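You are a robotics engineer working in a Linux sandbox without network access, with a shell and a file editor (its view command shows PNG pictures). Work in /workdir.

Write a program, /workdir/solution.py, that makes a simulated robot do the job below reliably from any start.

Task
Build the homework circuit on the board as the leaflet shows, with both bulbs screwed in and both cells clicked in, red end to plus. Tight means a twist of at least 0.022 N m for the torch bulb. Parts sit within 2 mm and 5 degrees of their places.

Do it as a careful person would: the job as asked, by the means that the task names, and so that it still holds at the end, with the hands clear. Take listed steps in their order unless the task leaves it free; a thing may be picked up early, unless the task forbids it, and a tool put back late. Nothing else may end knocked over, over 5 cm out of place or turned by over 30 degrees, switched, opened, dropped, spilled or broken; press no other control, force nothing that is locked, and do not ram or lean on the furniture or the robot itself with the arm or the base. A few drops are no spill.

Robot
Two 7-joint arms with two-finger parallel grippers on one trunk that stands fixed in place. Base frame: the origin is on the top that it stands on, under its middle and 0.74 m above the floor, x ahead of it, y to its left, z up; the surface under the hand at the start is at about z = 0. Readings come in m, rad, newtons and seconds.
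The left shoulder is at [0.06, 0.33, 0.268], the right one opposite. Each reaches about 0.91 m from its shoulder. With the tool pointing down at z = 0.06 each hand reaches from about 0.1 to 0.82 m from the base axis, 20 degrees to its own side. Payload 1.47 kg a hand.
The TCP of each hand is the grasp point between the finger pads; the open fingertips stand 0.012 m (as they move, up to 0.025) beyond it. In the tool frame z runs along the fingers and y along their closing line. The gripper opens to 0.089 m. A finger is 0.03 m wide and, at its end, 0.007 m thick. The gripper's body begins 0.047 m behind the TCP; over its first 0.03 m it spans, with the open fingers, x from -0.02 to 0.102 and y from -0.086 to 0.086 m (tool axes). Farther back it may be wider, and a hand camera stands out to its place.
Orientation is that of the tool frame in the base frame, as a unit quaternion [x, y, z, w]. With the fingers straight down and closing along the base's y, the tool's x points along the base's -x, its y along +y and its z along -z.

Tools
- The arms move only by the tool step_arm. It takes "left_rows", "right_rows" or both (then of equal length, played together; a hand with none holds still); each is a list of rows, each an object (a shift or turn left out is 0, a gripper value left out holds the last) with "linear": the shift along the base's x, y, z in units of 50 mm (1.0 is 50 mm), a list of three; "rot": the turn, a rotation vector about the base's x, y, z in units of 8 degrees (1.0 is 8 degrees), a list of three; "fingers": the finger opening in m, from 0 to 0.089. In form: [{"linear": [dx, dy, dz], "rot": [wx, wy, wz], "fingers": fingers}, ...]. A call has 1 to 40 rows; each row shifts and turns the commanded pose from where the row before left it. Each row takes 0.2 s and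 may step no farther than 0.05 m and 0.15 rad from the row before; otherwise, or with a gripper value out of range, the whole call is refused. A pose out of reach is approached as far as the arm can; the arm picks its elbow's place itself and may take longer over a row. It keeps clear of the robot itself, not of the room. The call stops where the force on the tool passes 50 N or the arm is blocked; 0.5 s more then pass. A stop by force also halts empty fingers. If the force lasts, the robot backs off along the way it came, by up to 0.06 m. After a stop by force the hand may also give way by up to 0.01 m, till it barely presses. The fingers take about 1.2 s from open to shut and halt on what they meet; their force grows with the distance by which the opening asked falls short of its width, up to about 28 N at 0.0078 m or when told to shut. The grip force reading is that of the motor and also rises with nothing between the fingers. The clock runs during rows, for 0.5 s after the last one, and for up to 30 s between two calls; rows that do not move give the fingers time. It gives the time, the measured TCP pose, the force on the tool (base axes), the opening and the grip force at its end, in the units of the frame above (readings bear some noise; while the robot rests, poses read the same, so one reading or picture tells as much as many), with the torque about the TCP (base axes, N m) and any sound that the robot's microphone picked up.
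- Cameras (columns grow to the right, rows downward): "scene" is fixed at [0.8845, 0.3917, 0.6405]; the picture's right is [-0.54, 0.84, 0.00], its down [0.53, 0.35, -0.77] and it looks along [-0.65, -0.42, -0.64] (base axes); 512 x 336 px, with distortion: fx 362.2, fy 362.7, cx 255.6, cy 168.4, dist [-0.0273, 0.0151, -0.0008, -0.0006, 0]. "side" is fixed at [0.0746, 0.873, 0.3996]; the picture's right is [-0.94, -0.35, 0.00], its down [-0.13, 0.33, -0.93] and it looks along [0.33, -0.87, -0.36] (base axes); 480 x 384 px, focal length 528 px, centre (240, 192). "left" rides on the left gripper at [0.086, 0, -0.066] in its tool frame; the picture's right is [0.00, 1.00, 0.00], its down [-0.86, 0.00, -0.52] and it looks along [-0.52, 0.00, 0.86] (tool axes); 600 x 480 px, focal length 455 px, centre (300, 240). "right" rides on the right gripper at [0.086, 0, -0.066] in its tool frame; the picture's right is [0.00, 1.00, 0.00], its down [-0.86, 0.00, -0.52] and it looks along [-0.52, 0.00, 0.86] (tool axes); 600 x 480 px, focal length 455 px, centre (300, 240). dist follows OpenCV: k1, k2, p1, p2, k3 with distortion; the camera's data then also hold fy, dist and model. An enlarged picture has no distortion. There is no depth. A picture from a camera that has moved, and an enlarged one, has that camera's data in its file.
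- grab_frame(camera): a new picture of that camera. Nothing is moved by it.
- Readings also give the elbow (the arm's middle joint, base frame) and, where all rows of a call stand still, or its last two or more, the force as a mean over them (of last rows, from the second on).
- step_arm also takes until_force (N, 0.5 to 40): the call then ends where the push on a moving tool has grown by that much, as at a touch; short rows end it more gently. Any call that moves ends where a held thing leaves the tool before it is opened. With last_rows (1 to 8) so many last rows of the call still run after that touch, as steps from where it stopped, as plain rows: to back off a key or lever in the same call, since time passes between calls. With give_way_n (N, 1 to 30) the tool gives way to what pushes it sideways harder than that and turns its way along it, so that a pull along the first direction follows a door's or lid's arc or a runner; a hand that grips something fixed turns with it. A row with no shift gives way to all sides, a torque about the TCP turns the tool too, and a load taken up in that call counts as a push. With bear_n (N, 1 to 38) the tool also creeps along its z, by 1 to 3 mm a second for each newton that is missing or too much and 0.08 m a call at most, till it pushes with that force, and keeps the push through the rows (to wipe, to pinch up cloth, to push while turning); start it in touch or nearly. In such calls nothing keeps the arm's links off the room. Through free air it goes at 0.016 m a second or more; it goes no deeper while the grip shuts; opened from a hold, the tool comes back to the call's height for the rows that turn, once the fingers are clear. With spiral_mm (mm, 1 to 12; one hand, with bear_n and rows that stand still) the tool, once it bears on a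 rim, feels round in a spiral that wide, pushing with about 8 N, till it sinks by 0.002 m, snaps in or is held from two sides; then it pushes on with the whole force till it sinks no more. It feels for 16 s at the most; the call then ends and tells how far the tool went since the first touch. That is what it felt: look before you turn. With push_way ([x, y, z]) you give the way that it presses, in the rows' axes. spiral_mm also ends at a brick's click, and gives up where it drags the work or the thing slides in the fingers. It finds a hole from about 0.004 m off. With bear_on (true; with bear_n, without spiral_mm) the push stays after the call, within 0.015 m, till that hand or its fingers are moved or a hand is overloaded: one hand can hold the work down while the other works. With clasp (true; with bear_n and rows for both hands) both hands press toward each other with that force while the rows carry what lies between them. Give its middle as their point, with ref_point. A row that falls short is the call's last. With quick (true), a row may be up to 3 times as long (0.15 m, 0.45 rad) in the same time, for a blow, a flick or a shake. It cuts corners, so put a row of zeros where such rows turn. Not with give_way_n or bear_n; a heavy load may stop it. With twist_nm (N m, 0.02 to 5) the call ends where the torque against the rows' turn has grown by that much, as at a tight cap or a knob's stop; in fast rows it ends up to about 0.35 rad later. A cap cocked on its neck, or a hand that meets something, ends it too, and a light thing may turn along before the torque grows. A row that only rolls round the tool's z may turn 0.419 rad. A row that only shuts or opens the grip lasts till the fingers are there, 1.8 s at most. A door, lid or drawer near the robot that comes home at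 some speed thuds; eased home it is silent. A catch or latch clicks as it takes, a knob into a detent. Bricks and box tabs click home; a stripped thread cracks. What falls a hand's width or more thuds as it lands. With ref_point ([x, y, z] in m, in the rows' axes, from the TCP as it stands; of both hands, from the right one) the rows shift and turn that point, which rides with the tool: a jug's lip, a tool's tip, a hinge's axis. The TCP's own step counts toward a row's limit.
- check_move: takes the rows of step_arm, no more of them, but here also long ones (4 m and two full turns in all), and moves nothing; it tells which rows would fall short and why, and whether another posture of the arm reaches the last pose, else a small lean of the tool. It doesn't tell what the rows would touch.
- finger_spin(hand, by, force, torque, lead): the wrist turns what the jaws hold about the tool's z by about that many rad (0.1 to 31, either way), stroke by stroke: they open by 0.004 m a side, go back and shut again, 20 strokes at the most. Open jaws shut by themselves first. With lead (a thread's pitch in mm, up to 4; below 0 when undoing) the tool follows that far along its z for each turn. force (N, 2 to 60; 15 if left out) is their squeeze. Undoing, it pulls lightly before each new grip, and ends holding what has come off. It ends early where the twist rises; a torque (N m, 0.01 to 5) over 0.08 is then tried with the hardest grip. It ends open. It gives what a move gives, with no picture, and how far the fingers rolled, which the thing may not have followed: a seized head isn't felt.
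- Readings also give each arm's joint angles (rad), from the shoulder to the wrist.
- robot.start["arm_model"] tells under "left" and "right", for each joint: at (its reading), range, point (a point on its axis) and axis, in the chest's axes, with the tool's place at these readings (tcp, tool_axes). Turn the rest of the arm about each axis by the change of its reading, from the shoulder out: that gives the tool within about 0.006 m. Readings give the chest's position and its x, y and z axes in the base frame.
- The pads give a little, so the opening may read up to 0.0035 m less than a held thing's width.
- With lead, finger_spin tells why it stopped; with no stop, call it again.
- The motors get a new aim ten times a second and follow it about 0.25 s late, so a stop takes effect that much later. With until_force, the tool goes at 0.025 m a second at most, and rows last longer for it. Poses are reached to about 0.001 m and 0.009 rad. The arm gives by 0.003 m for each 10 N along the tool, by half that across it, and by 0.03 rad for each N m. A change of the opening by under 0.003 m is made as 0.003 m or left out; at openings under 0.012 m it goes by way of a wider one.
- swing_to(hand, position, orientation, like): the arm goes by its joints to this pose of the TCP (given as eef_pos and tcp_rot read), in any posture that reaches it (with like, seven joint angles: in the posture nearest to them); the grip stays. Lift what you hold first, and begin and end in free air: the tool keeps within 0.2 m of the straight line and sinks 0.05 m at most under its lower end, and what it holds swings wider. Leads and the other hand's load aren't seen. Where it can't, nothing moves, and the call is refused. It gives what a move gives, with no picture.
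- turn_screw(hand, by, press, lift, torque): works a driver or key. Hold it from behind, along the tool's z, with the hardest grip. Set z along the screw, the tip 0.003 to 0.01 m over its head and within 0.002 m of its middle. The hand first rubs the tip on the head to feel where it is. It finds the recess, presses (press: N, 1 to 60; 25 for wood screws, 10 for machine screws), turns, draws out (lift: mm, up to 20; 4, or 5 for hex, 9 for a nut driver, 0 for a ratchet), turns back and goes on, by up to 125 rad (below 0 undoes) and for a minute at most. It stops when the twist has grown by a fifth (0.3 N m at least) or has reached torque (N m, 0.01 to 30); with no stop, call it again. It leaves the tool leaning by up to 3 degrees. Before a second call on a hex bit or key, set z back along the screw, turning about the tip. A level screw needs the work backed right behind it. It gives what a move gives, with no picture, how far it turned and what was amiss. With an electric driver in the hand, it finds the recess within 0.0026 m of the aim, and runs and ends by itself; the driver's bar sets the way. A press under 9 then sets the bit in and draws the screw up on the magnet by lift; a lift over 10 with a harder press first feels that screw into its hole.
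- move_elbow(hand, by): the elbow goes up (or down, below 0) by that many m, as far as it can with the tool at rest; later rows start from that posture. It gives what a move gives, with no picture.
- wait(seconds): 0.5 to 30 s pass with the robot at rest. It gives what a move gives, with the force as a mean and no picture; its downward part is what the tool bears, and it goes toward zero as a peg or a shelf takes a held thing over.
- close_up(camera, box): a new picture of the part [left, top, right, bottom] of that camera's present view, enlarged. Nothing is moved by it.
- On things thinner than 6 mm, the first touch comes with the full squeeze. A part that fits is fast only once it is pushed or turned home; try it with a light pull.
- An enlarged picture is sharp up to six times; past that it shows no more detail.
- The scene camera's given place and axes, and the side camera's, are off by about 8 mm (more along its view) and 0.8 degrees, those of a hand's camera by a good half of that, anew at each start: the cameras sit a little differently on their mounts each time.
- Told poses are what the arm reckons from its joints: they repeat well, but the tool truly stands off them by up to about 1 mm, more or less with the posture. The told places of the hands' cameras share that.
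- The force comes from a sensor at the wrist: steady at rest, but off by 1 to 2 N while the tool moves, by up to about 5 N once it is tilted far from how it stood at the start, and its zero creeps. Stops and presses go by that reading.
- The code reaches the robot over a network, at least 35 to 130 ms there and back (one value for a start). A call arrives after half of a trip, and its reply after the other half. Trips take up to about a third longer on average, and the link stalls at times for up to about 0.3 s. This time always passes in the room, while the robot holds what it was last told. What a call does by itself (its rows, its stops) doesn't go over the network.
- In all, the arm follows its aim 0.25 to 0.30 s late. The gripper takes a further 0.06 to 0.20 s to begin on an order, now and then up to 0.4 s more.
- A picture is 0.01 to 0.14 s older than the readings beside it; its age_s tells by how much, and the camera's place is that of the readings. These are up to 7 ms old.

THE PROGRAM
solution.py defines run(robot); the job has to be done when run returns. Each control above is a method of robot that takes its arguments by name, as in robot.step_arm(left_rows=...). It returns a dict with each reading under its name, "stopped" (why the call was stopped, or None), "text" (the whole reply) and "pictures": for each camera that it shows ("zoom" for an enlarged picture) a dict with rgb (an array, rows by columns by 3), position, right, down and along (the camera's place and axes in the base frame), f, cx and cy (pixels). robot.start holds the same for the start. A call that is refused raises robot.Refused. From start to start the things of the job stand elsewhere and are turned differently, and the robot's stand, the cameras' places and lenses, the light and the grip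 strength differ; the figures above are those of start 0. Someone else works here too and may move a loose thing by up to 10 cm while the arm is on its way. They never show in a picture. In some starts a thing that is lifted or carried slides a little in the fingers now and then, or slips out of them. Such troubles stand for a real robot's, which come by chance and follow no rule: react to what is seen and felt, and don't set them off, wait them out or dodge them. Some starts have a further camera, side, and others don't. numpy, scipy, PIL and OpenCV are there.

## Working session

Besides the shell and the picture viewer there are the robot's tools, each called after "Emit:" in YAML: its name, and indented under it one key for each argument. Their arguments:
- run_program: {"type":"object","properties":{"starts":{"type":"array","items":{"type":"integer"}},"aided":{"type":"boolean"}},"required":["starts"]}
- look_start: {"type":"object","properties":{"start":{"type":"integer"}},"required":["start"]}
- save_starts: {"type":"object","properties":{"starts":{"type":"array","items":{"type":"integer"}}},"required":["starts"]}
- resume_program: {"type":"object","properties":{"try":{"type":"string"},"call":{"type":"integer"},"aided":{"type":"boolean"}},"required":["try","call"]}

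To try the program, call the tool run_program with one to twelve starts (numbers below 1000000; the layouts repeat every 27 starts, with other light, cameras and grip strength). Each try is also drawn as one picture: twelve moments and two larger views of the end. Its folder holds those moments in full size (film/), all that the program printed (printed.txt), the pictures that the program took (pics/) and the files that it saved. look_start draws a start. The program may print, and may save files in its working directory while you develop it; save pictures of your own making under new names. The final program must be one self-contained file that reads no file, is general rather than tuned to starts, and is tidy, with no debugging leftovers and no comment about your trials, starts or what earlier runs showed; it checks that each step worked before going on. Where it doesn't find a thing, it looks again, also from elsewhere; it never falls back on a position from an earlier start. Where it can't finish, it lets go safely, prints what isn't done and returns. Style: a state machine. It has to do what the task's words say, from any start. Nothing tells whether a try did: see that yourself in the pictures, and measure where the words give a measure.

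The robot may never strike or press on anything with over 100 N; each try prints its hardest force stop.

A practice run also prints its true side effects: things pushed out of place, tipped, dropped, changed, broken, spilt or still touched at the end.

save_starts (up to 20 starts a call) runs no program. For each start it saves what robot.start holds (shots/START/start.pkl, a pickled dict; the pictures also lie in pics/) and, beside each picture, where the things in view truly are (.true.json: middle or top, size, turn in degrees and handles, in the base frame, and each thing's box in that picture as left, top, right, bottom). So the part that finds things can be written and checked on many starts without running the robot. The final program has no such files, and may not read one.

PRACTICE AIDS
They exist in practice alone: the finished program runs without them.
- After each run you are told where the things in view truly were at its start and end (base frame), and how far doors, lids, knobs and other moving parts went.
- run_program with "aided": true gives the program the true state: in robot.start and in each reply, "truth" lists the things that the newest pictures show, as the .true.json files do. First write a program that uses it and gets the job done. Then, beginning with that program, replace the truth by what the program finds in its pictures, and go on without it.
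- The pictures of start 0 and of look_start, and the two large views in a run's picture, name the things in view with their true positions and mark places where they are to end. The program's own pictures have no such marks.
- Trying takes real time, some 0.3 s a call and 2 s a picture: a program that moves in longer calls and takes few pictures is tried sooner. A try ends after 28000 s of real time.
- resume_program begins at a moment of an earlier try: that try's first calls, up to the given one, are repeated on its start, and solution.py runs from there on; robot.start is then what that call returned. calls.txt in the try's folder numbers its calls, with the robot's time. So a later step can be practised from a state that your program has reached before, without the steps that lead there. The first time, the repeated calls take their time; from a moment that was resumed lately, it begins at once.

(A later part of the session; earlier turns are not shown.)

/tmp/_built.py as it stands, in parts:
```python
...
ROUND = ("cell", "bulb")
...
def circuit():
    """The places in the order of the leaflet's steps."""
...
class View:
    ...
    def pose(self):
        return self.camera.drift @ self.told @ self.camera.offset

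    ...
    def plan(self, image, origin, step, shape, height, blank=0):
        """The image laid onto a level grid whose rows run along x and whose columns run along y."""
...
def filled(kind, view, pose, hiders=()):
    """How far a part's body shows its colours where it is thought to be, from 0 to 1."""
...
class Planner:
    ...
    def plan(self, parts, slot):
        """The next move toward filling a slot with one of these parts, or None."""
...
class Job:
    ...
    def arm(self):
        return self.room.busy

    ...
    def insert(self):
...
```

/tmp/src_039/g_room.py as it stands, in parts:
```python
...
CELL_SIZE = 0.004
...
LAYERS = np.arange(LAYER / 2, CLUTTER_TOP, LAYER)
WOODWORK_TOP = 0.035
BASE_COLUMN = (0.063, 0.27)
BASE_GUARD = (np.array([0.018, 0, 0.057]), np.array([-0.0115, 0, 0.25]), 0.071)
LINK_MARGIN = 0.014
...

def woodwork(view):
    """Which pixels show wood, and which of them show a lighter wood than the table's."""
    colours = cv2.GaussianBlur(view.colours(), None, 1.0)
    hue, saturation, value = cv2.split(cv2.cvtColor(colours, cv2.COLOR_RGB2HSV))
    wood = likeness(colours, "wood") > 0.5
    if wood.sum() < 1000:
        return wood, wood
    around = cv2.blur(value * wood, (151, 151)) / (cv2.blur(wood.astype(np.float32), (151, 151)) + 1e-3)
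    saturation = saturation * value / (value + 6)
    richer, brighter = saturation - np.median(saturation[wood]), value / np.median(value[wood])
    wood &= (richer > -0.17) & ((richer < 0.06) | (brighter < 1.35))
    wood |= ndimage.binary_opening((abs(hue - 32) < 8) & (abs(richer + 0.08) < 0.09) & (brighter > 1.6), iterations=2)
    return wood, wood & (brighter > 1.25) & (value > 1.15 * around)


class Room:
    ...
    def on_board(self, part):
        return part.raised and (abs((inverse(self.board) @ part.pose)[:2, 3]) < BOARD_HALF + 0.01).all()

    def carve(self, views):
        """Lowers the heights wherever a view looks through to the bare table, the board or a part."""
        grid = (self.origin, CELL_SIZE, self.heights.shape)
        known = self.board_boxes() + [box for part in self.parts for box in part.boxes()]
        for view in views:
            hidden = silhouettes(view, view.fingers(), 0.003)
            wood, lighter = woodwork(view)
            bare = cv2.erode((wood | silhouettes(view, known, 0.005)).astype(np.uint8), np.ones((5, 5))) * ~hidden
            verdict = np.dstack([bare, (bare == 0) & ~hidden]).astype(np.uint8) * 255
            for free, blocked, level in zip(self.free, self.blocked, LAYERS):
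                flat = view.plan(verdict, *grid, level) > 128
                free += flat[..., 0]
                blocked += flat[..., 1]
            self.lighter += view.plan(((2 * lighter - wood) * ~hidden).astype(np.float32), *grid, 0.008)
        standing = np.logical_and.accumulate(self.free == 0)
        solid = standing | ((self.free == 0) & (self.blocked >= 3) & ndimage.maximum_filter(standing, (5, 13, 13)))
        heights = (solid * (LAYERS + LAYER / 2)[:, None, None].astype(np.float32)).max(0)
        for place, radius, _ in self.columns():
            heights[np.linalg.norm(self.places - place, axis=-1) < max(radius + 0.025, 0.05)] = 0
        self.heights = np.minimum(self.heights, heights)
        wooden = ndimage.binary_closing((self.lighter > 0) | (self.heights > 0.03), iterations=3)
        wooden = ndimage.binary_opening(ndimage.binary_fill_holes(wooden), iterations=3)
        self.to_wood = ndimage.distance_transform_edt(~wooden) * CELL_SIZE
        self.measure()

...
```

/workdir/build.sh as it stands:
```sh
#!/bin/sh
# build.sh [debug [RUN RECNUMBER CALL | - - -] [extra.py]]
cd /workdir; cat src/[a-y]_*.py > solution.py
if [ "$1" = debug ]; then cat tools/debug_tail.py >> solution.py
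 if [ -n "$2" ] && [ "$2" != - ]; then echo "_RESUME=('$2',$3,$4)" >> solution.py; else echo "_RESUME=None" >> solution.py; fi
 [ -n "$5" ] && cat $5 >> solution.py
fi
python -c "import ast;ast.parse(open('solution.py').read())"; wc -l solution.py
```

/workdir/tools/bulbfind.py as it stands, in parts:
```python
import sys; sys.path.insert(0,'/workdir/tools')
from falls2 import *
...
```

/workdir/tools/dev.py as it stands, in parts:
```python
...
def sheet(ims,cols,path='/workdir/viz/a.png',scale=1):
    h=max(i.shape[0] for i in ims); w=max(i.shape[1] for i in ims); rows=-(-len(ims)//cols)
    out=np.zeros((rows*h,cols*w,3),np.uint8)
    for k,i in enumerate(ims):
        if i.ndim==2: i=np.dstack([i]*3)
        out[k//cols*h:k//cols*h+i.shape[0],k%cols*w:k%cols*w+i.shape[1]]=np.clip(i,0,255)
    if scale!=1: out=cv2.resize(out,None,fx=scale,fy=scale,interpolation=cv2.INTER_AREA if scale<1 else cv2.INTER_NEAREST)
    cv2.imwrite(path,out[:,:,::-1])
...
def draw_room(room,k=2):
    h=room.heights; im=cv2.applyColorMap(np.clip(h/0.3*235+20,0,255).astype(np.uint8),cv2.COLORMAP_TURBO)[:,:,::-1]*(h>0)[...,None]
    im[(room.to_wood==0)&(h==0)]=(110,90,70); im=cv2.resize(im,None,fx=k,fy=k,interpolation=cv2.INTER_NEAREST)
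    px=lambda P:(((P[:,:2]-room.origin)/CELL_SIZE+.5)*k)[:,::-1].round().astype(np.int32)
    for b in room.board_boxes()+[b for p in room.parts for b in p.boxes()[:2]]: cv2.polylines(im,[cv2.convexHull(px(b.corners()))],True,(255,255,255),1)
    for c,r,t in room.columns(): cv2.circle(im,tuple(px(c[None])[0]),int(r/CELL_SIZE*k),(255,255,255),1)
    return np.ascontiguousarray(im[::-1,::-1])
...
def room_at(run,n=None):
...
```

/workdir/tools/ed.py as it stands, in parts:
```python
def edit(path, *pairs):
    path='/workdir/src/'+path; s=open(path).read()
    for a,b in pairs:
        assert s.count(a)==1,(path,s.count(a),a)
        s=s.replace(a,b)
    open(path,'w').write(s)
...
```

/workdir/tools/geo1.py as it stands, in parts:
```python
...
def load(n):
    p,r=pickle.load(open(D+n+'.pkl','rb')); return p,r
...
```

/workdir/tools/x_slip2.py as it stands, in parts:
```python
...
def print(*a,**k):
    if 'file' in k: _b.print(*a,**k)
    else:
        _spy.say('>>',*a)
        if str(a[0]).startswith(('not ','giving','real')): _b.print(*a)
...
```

View /workdir/viz/a.png

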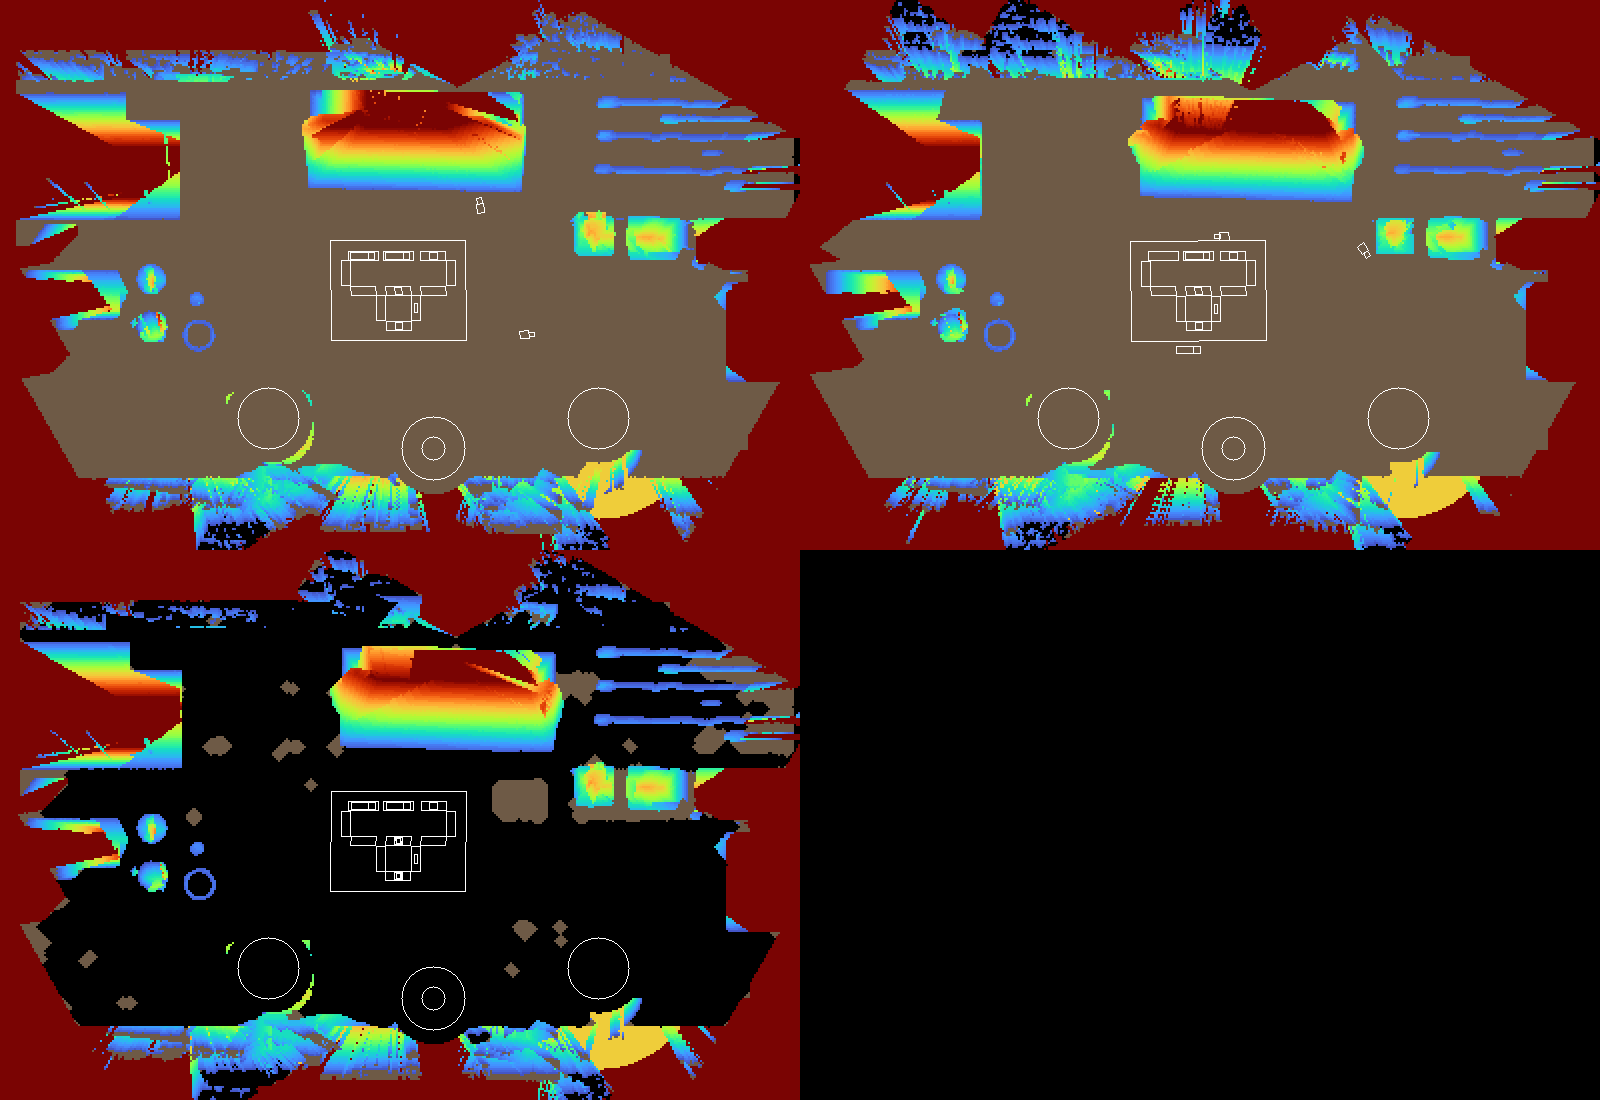

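```bash
cd /workdir/tools; cat > /tmp/e1.py <<'E'
import sys; sys.path.insert(0,"/workdir/tools")
from ed import *
edit('g_room.py',
("WOODWORK_TOP = 0.035\n","WOODWORK_TOP = 0.035\nLARGEST_HOLE = 0.004\n"),
('''def woodwork(view):''','''def without_holes(mask):
    """A mask on the grid with its small holes filled."""
    holes, _ = ndimage.label(~mask)
    return mask | (np.bincount(holes.ravel())[holes] * CELL_SIZE ** 2 < LARGEST_HOLE)


def woodwork(view):'''),
("ndimage.binary_opening(ndimage.binary_fill_holes(wooden), iterations=3)","ndimage.binary_opening(without_holes(wooden), iterations=3)"))
E
python /tmp/e1.py
cat > /tmp/d2.py <<'E'
import sys; sys.path.insert(0,"/workdir/tools")
from dev import *
import zlib
ims=[]
for f in sorted(glob.glob('/workdir/runs/0[34]*/rec/room.pkl')):
    r=pickle.load(open(f,'rb')); run=f.split('/')[-3]
    if 'votes' not in r: continue
    _,_,lighter=pickle.loads(zlib.decompress(r['votes']))
    w=ndimage.binary_closing((lighter>0)|(r['heights']>0.03),iterations=3)
    old=ndimage.binary_opening(ndimage.binary_fill_holes(w),iterations=3); new=ndimage.binary_opening(without_holes(w),iterations=3)
    P=r['origin']+np.moveaxis(np.mgrid[:275,:400],0,-1)*CELL_SIZE
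    z=(P[...,0]>.1)&(P[...,0]<.5)&(abs(P[...,1]-r['board'][1,3])<.44)
    holes,n=ndimage.label(ndimage.binary_fill_holes(w)&~w); a=[(holes==k).sum()*CELL_SIZE**2 for k in np.unique(holes[z]) if k]
    print(run,'old %.2f new %.2f'%(old[z].mean(),new[z].mean()),'holes',np.round(sorted(a)[-2:],4),end=' | ')
E
python /tmp/d2.py
```

```text
032_start114 old 0.10 new 0.10 holes [0.] | 032_start115 old 0.08 new 0.08 holes [0.001] | 032_start117 old 0.11 new 0.11 holes [0.001] | 032_start120 old 0.10 new 0.10 holes [0.001] | 033_start114 old 0.10 new 0.10 holes [0.] | 033_start117 old 0.11 new 0.11 holes [0.001] | 034_start135 old 0.08 new 0.08 holes [0.001] | 034_start136 old 0.10 new 0.10 holes [0.001] | 034_start137 old 0.07 new 0.07 holes [0.] | 034_start138 old 0.10 new 0.10 holes [0.001] | 034_start139 old 0.08 new 0.08 holes [0.001 0.002] | 034_start140 old 0.07 new 0.07 holes [0.001] | 034_start141 old 0.10 new 0.10 holes [0.001] | 034_start142 old 0.09 new 0.09 holes [] | 034_start143 old 0.07 new 0.07 holes [] | 034_start144 old 0.11 new 0.11 holes [0.001] | 035_start145 old 0.06 new 0.06 holes [0.001] | 035_start146 old 0.07 new 0.07 holes [0.001] | 035_start147 old 0.11 new 0.11 holes [0.001] | 035_start148 old 0.07 new 0.07 holes [0.002] | 035_start149 old 0.09 new 0.09 holes [0.001 0.002] | 035_start150 old 0.08 new 0.08 holes [0.001 0.001] | 035_start151 old 0.08 new 0.08 holes [0.001] | 035_start152 old 0.08 new 0.08 holes [0.001] | 035_start153 old 0.07 new 0.07 holes [0.001] | 036_start150 old 0.08 new 0.08 holes [0.001 0.001] | 037_start154 old 0.07 new 0.07 holes [0.001] | 037_start155 old 0.08 new 0.08 holes [0.] | 037_start156 old 0.07 new 0.07 holes [0.    0.001] | 037_start157 old 0.07 new 0.07 holes [0.001] | 037_start158 old 0.07 new 0.07 holes [0.002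] | 037_start159 old 0.11 new 0.11 holes [0.] | 037_start160 old 0.07 new 0.07 holes [0.001] | 037_start161 old 0.09 new 0.09 holes [0.001] | 037_start162 old 0.08 new 0.08 holes [0.001] | 037_start163 old 0.10 new 0.10 holes [0.] | 038_start164 old 0.07 new 0.07 holes [0.] | 038_start165 old 0.09 new 0.09 holes [0.001] | 038_start166 old 0.08 new 0.08 holes [0.001 0.001] | 038_start172 old 0.07 new 0.07 holes [0.] | 038_start173 old 0.07 new 0.07 holes [0.001] | 038_start174 old 0.10 new 0.10 holes [0.001] | 038_start175 old 0.07 new 0.07 holes [0.001] | 038_start176 old 0.07 new 0.07 holes [0.001] | 038_start177 old 0.08 new 0.08 holes [0.001 0.001] | 038_start178 old 0.07 new 0.07 holes [0.] | 038_start179 old 0.08 new 0.08 holes [] | 038_start180 old 0.07 new 0.07 holes [0.002] | 040_start1007 old 1.00 new 0.06 holes [0.001 0.884] | 040_start56791 old 1.00 new 0.07 holes [0.001 0.865] | 
```

```bash
cd /workdir/tools; sed -i 's/^LARGEST_HOLE = 0.004/LARGEST_HOLE = 0.01/' ../src/g_room.py; cat > /tmp/d3.py <<'E'
import sys; sys.path.insert(0,"/workdir/tools")
from dev import *
ims=[]
for run in ('040_start1007','040_start56791'):
    room=room_at(run); room.carve([]); ims.append(draw_room(room,2))
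    pl=Planner(room)
    for s in circuit():
        if s.kind in ROUND:
            for p in room.parts:
                if p.kind==s.kind and not room.on_board(p):
                    m=pl.plan([p],s); print(run,s,np.round(p.pose[:3,3],3),m and (m.arm.hand,m.grip,round(m.cost,1),'slot' if m.slot else 'table'))
sheet(ims,2)
E
python /tmp/d3.py; cat ../src/h_arm.py
```

```text
040_start1007 the bulb at (0.000, 0.000) on the board [ 0.227 -0.182  0.007] ('right', Grip(yaw=180, lean=50, offset=0.0, shallow=False, room=0.0045), np.float64(2.8), 'slot')
040_start1007 the bulb at (0.000, 0.000) on the board [ 0.48  -0.094  0.007] ('left', Grip(yaw=0, lean=0, offset=-0.009, shallow=False, room=0.0045), np.float64(1.3), 'table')
040_start1007 the bulb at (-0.070, 0.000) on the board [ 0.227 -0.182  0.007] ('left', Grip(yaw=180, lean=50, offset=0.0, shallow=False, room=0.0045), np.float64(2.9), 'slot')
040_start1007 the bulb at (-0.070, 0.000) on the board [ 0.48  -0.094  0.007] ('left', Grip(yaw=0, lean=0, offset=-0.009, shallow=False, room=0.0045), np.float64(1.3), 'table')
040_start56791 the cell at (0.070, 0.000) on the board [0.196 0.09  0.007] ('right', Grip(yaw=270, lean=0, offset=0.0, shallow=False, room=0.0045), np.float64(1.2), 'table')
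040_start56791 the cell at (0.070, 0.070) on the board [0.196 0.09  0.007] ('right', Grip(yaw=270, lean=0, offset=0.0, shallow=False, room=0.0045), np.float64(1.2), 'table')
040_start56791 the bulb at (0.000, 0.000) on the board [ 0.399 -0.258  0.007] ('left', Grip(yaw=60, lean=-12, offset=-0.007, shallow=False, room=0.0028), np.float64(7.6), 'table')
040_start56791 the bulb at (0.000, 0.000) on the board [0.424 0.019 0.007] ('left', Grip(yaw=270, lean=0, offset=0.011, shallow=False, room=0.0045), np.float64(1.4), 'table')
040_start56791 the bulb at (-0.070, 0.000) on the board [ 0.399 -0.258  0.007] ('left', Grip(yaw=60, lean=-12, offset=-0.007, shallow=False, room=0.0028), np.float64(7.7), 'table')
040_start56791 the bulb at (-0.070, 0.000) on the board [0.424 0.019 0.007] ('right', Grip(yaw=270, lean=0, offset=0.011, shallow=False, room=0.0045), np.float64(1.3), 'table')
# ---------------------------------------------------------------------------------------------------------------------
# Moving an arm
# ---------------------------------------------------------------------------------------------------------------------

ROW_SHIFT = 0.05
ROW_TURN = 8 * DEG
JOINT_EFFORT = np.array([1.0, 1.0, 0.8, 0.8, 0.5, 0.5, 0.3])
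ROUTE_ROOM = 0.02
AMONG_PARTS = 0.08
NO_LOAD = np.zeros((0, 4))
WAYS_OUT = [np.array([shift(z=0.04 * step) for step in range(1, 9)])] + [
    np.array([shift(*beside(np.zeros(3), bearing, 0.03, 0.008) * step) for step in (1, 2, 3, 4)])
    for bearing in np.arange(0, 360, 45) * DEG]


class Trouble(Exception):
    """A step did not work."""


class NoRoute(Trouble):
    """An arm cannot be sent where it is wanted."""


class Arm:
    def __init__(self, robot, hand, room):
        self.robot, self.hand, self.room = robot, hand, room
        self.camera, self.reply, self.load = Camera(), robot.start, NO_LOAD
        self.chain = self.aim = None
        self.allow_for_drift()
        self.rest = self.posture
        self.dice = np.random.default_rng(0)
        room.arms.append(self)

    def allow_for_drift(self):
        self.chain = Chain(self.robot.start, self.hand, self.camera.drift)
        self.aim = self.tool

    def reading(self, name):
        return np.array(self.reply[f"{self.hand}_{name}"])

    @property
    def tool(self):
        told = frame(self.reading("eef_pos"), Rotation.from_quat(self.reading("tcp_rot")).as_matrix())
        return self.camera.drift @ told

    @property
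    def posture(self):
        return self.reading("joint angles")

    @property
    def gap(self):
        return float(self.reading("finger_gap"))

    def call(self, control, **arguments):
        try:
            self.reply = getattr(self.robot, control)(**arguments)
        except self.robot.Refused as refusal:
            raise NoRoute(f"{control} was refused: {refusal}") from refusal
        return self.reply["stopped"]

    def step(self, rows, **options):
        return self.call("step_arm", **{f"{self.hand}_rows": rows}, **options)

    def rows(self, tools):
        return [{"linear": list((b - a)[:3, 3] / ROW_SHIFT), "rot": list(rotation_vector(b @ inverse(a)) / ROW_TURN)}
                for a, b in zip([self.aim, *tools], tools)]

    def follow(self, tools, **options):
        """Moves the tool through these poses, and tells whether it got to the last."""
        stopped = self.step(self.rows(tools) + [{}], **options)
        arrived = not stopped and close_to(self.tool, tools[-1], 0.004, 3 * DEG)
        self.aim = tools[-1] if arrived else self.tool
        return arrived

    def line(self, goal, stride=0.015, **options):
        way, spin = (goal - self.aim)[:3, 3], rotation_vector(goal @ inverse(self.aim))
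        count = int(np.clip(np.ceil(max(np.linalg.norm(way) / stride, np.linalg.norm(spin) / 0.1)), 1, 36))
        shares = np.linspace(0, 1, count + 1)[1:]
        tools = [shift(*share * way) @ self.aim @ turn(*share * spin @ self.aim[:3, :3]) for share in shares]
        return self.follow(tools, **options)

    def back_off(self, way):
        return self.line(shift(*way) @ self.aim, stride=0.01)

    def lift(self, height):
        return self.back_off((0, 0, height))

    def rise(self):
        """Goes straight up if the fingers are down among the parts."""
        if self.tool[2, 3] < AMONG_PARTS:
            self.lift(AMONG_PARTS + 0.005 - self.tool[2, 3])

    def lower(self, goal, force, stride=0.004):
        """Moves gently toward the goal till it is there or the push has grown by this force."""
        return self.line(goal, stride, until_force=force)

    def set_fingers(self, gap):
        self.step([{"fingers": float(gap)}])
        self.step([{}] * 2)

    def look(self):
        """A view taken once the arm has come to rest."""
        for _ in range(6):
            before = self.posture
            self.call("wait", seconds=0.5)
            if abs(self.posture - before).max() < 0.01:
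                break
        view = View(self.robot.grab_frame(camera=self.hand)["pictures"][self.hand], self.camera, self.gap)
        self.camera.note_mount(inverse(self.tool) @ self.camera.drift @ view.told)
        return view

    def clearance(self, postures, gap=None, ignore=()):
        """By how much the arm and its load keep clear of everything in each posture."""
        return self.room.arm_clearance(self, postures, self.gap if gap is None else gap, ignore)

    def effort(self, postures):
        """How far postures are from the present one."""
        return np.linalg.norm((postures - self.posture) * JOINT_EFFORT, axis=-1)

    def best_posture(self, tool, gap=None, room=0.0, ignore=()):
        """The easiest clear posture for a tool pose and its cost, or None."""
        postures = self.chain.postures(tool)
        costs = self.chain.strain(postures) + 0.15 * self.effort(postures)
        order = costs.argsort()[:40:2]
        clear = order[self.clearance(postures[order], gap, ignore) >= room] if len(order) else order
        return (postures[clear[0]], costs[clear[0]]) if len(clear) else None

    def waypoints(self, start, goal):
        """Postures by way of which the arm may go: its ends lifted or drawn aside, and others strewn between them."""
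        moved = np.vstack([self.chain.along(posture, way @ self.chain.tool_pose(posture))[1:]
                           for posture in (start, goal) for way in WAYS_OUT])
        ends = np.vstack([start, goal, moved[self.clearance(moved) > 0]])
        a, b = ends[self.dice.integers(len(ends), size=(2, 160))]
        stir = self.dice.normal(size=(160, 7)) * np.geomspace(0.1, 0.7, 160)[:, None]
        strewn = np.clip(a + (b - a) * self.dice.random((160, 1)) + stir, self.chain.low + 0.15, self.chain.high - 0.15)
        return np.vstack([ends, strewn[self.clearance(strewn) >= ROUTE_ROOM]])

    def seek_route(self, goal, widening):
        """Postures joined by clear straight stretches that lead to the goal posture, the lower the better, or None.

        The room that the arm must have widens with its distance from the route's ends.
        """
        nodes = np.array([self.posture, goal])
        ends = self.chain.tool_pose(nodes)[:, :3, 3]
        slack = np.minimum(self.clearance(nodes), 0) - 0.001

        def is_clear(a, b):
            postures = np.linspace(a, b, 3 + int(np.linalg.norm((b - a) * JOINT_EFFORT) / 0.025))
            away = np.linalg.norm(self.chain.tool_pose(postures)[:, None, :3, 3] - ends, axis=-1)
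            return (self.clearance(postures) >= np.minimum((slack + widening * away).min(1), ROUTE_ROOM)).all()

        if is_clear(*nodes):
            return nodes
        nodes = self.waypoints(*nodes)
        tools = self.chain.tool_pose(nodes)
        toll = 0.1 + 2 * tools[:, 2, 3] * (len(self.load) > 0) + 0.5 * (1 + tools[:, 2, 2])
        costs = np.linalg.norm((nodes[:, None] - nodes) * JOINT_EFFORT, axis=-1) + toll[:, None] + toll
        checked = {}
        for _ in range(600):
            before = dijkstra(costs, indices=0, return_predecessors=True)[1]
            if before[1] < 0:
                break
            path = [1]
            while path[0] != 0:
                path.insert(0, before[path[0]])
            for leg in zip(path, path[1:]):
                checked[leg] = checked.get(leg) or is_clear(*nodes[list(leg)])
                if not checked[leg]:
                    costs[leg] = costs[leg[::-1]] = np.inf
                    break
            else:
                return nodes[path]
        return None

    def route(self, goal):
        for widening in (0.15, 0.07, 0.03):
            nodes = self.seek_route(goal, widening)
            if nodes is not None:
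                return nodes
        raise NoRoute("there is no clear way for the arm")

    def hop(self, posture):
        """Goes to a posture close by, by the joints or else by rows, and tells whether the arm has taken it."""
        tool = self.chain.tool_pose(posture)
        told = inverse(self.camera.drift) @ tool
        try:
            stopped = self.call("swing_to", hand=self.hand, position=list(told[:3, 3]), like=list(posture),
                                orientation=list(Rotation.from_matrix(told[:3, :3]).as_quat()))
            self.aim = self.tool if stopped else tool
        except NoRoute:
            tools = self.chain.tool_pose(np.linspace(self.posture, posture, 31)[1:])
            if "every row is in reach" not in self.robot.check_move(**{f"{self.hand}_rows": self.rows(tools)})["text"]:
                raise
            stopped = not self.follow(tools)
        if stopped:
            raise Trouble(f"the {self.hand} arm did not get to where it was sent: {self.reply['stopped']}")
        return abs(self.posture - posture).max() < 0.2

    def travel(self, goal):
        """Goes to a posture, or to one close by with the same tool pose, in hops that keep to a checked route."""
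        tool = self.chain.tool_pose(goal)
        for _ in range(8):
            nodes = self.route(goal)
            if self.room.busy not in (None, self):
                self.room.busy.park()
            self.room.busy = self
            hops = [posture for a, b in zip(nodes, nodes[1:])
                    for posture in np.linspace(a, b, 2 + int(np.linalg.norm((b - a) * JOINT_EFFORT) / 0.7))[1:]]
            if all(map(self.hop, hops)) or close_to(self.aim, tool, 0.001, DEG):
                return
            nearest = self.chain.along(self.posture, [tool])[1:]
            if len(nearest) and self.clearance(nearest)[0] > min(self.clearance(goal[None])[0], ROUTE_ROOM) / 2:
                goal = nearest[0]
        raise NoRoute(f"the {self.hand} arm does not keep to its route")

    def go_to_best(self, choices, room=ROUTE_ROOM):
        """Goes to the best that it can reach of these (tool pose, penalty), and tells whether there was one."""
        ranked = []
        for tool, penalty in choices:
            if len(ranked) < 3 or penalty < ranked[2][0]:
                found = self.best_posture(tool, room=room)
                ranked += [(found[1] + penalty, found[0])] if found else []
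                ranked.sort(key=lambda item: item[0])
        for _, posture in ranked[:3]:
            try:
                self.travel(posture)
                return True
            except NoRoute:
                continue
        return False

    def find_rest(self):
        """Goes up, and out to the arm's own side as far as there is room, and makes that its resting place."""
        side, stand = np.sign(self.chain.shoulder[1]), shift(*self.chain.shoulder[:2])
        ahead = shift(0.38, 0, 0.4) @ turn(z=np.pi) @ TOOL_DOWN
        choices = [(stand @ turn(z=side * out * DEG) @ ahead, (80 - out) / 100) for out in range(80, -21, -20)]
        if not self.go_to_best(choices):
            raise Trouble(f"the {self.hand} arm finds no way to a resting place")
        self.rest, self.room.busy = self.posture, None

    def park(self):
        if self.room.busy is self:
            self.travel(self.rest)
            self.rest, self.room.busy = self.posture, None

    def aim_camera(self, eyes, target, rolls=np.arange(0, 360, 30) * DEG):
        """Takes the camera to the best of these (place, penalty) from which it can look at the target."""
        choices = []
        for (eye, penalty), roll in itertools.product(eyes, rolls):
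            along = unit(target - eye)
            right = unit(np.cross(along, (np.cos(roll), np.sin(roll), 0)))
            tool = frame(eye, np.stack([right, np.cross(along, right), along], 1)) @ inverse(CAMERA_MOUNT)
            choices.append((tool, penalty + 1 + tool[2, 2]))
        return self.go_to_best(sorted(choices, key=lambda choice: choice[1]))
```

View /workdir/viz/a.png

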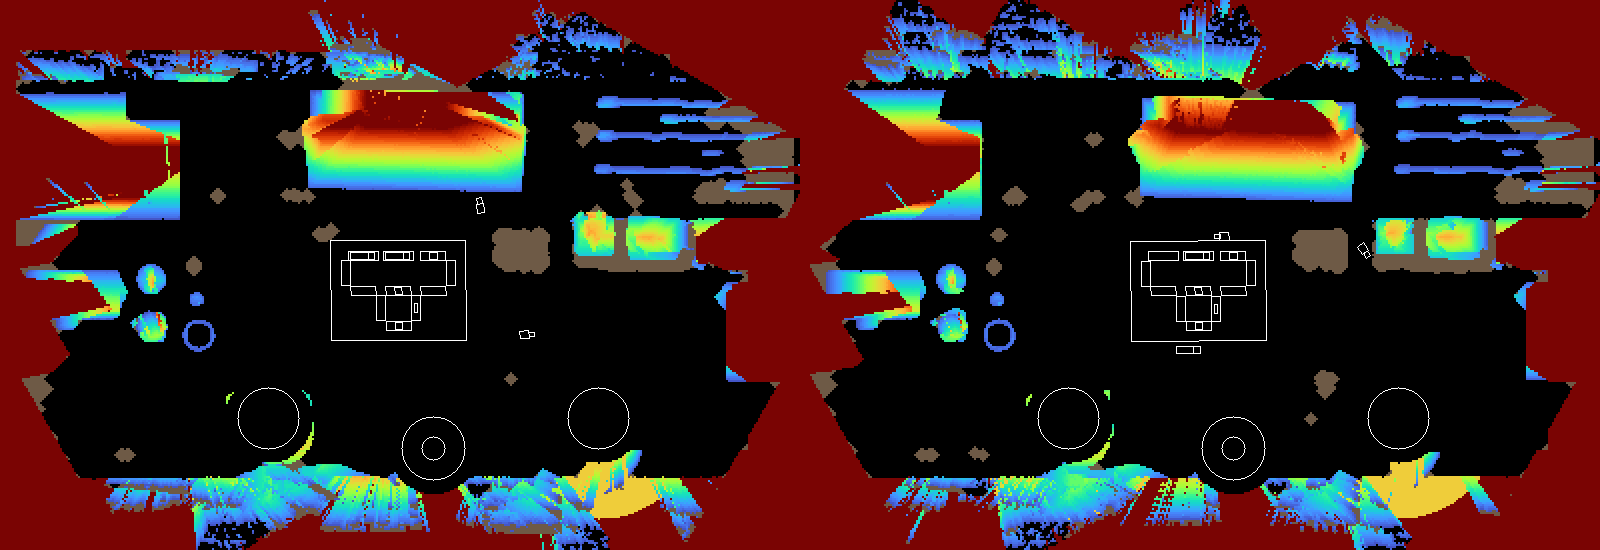

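```bash
cd /workdir; ./build.sh debug; python - <<'E'
import random
random.seed(7)
for r in range(3):
    print([random.randrange(1000,37000)*27+l for l in range(27)])
E
```

```text
2497 solution.py
[599994, 293923, 725627, 112431, 155173, 975218, 193542, 674062, 129635, 924894, 406900, 93350, 179076, 794326, 766949, 150621, 452860, 187505, 778185, 131590, 246071, 422031, 136480, 728915, 114747, 418201, 109430]
[262629, 539434, 768638, 282234, 983722, 235418, 572838, 346795, 209339, 359433, 685945, 199406, 996204, 138091, 132476, 391434, 905407, 967859, 783612, 582868, 850871, 828894, 666814, 557438, 466584, 345112, 458945]
[171828, 558280, 956315, 903072, 634774, 821183, 536496, 156526, 235907, 932859, 766864, 318881, 632244, 295933, 892202, 773187, 96379, 164339, 582165, 628849, 646643, 905871, 834241, 148685, 192615, 504655, 865916]
```

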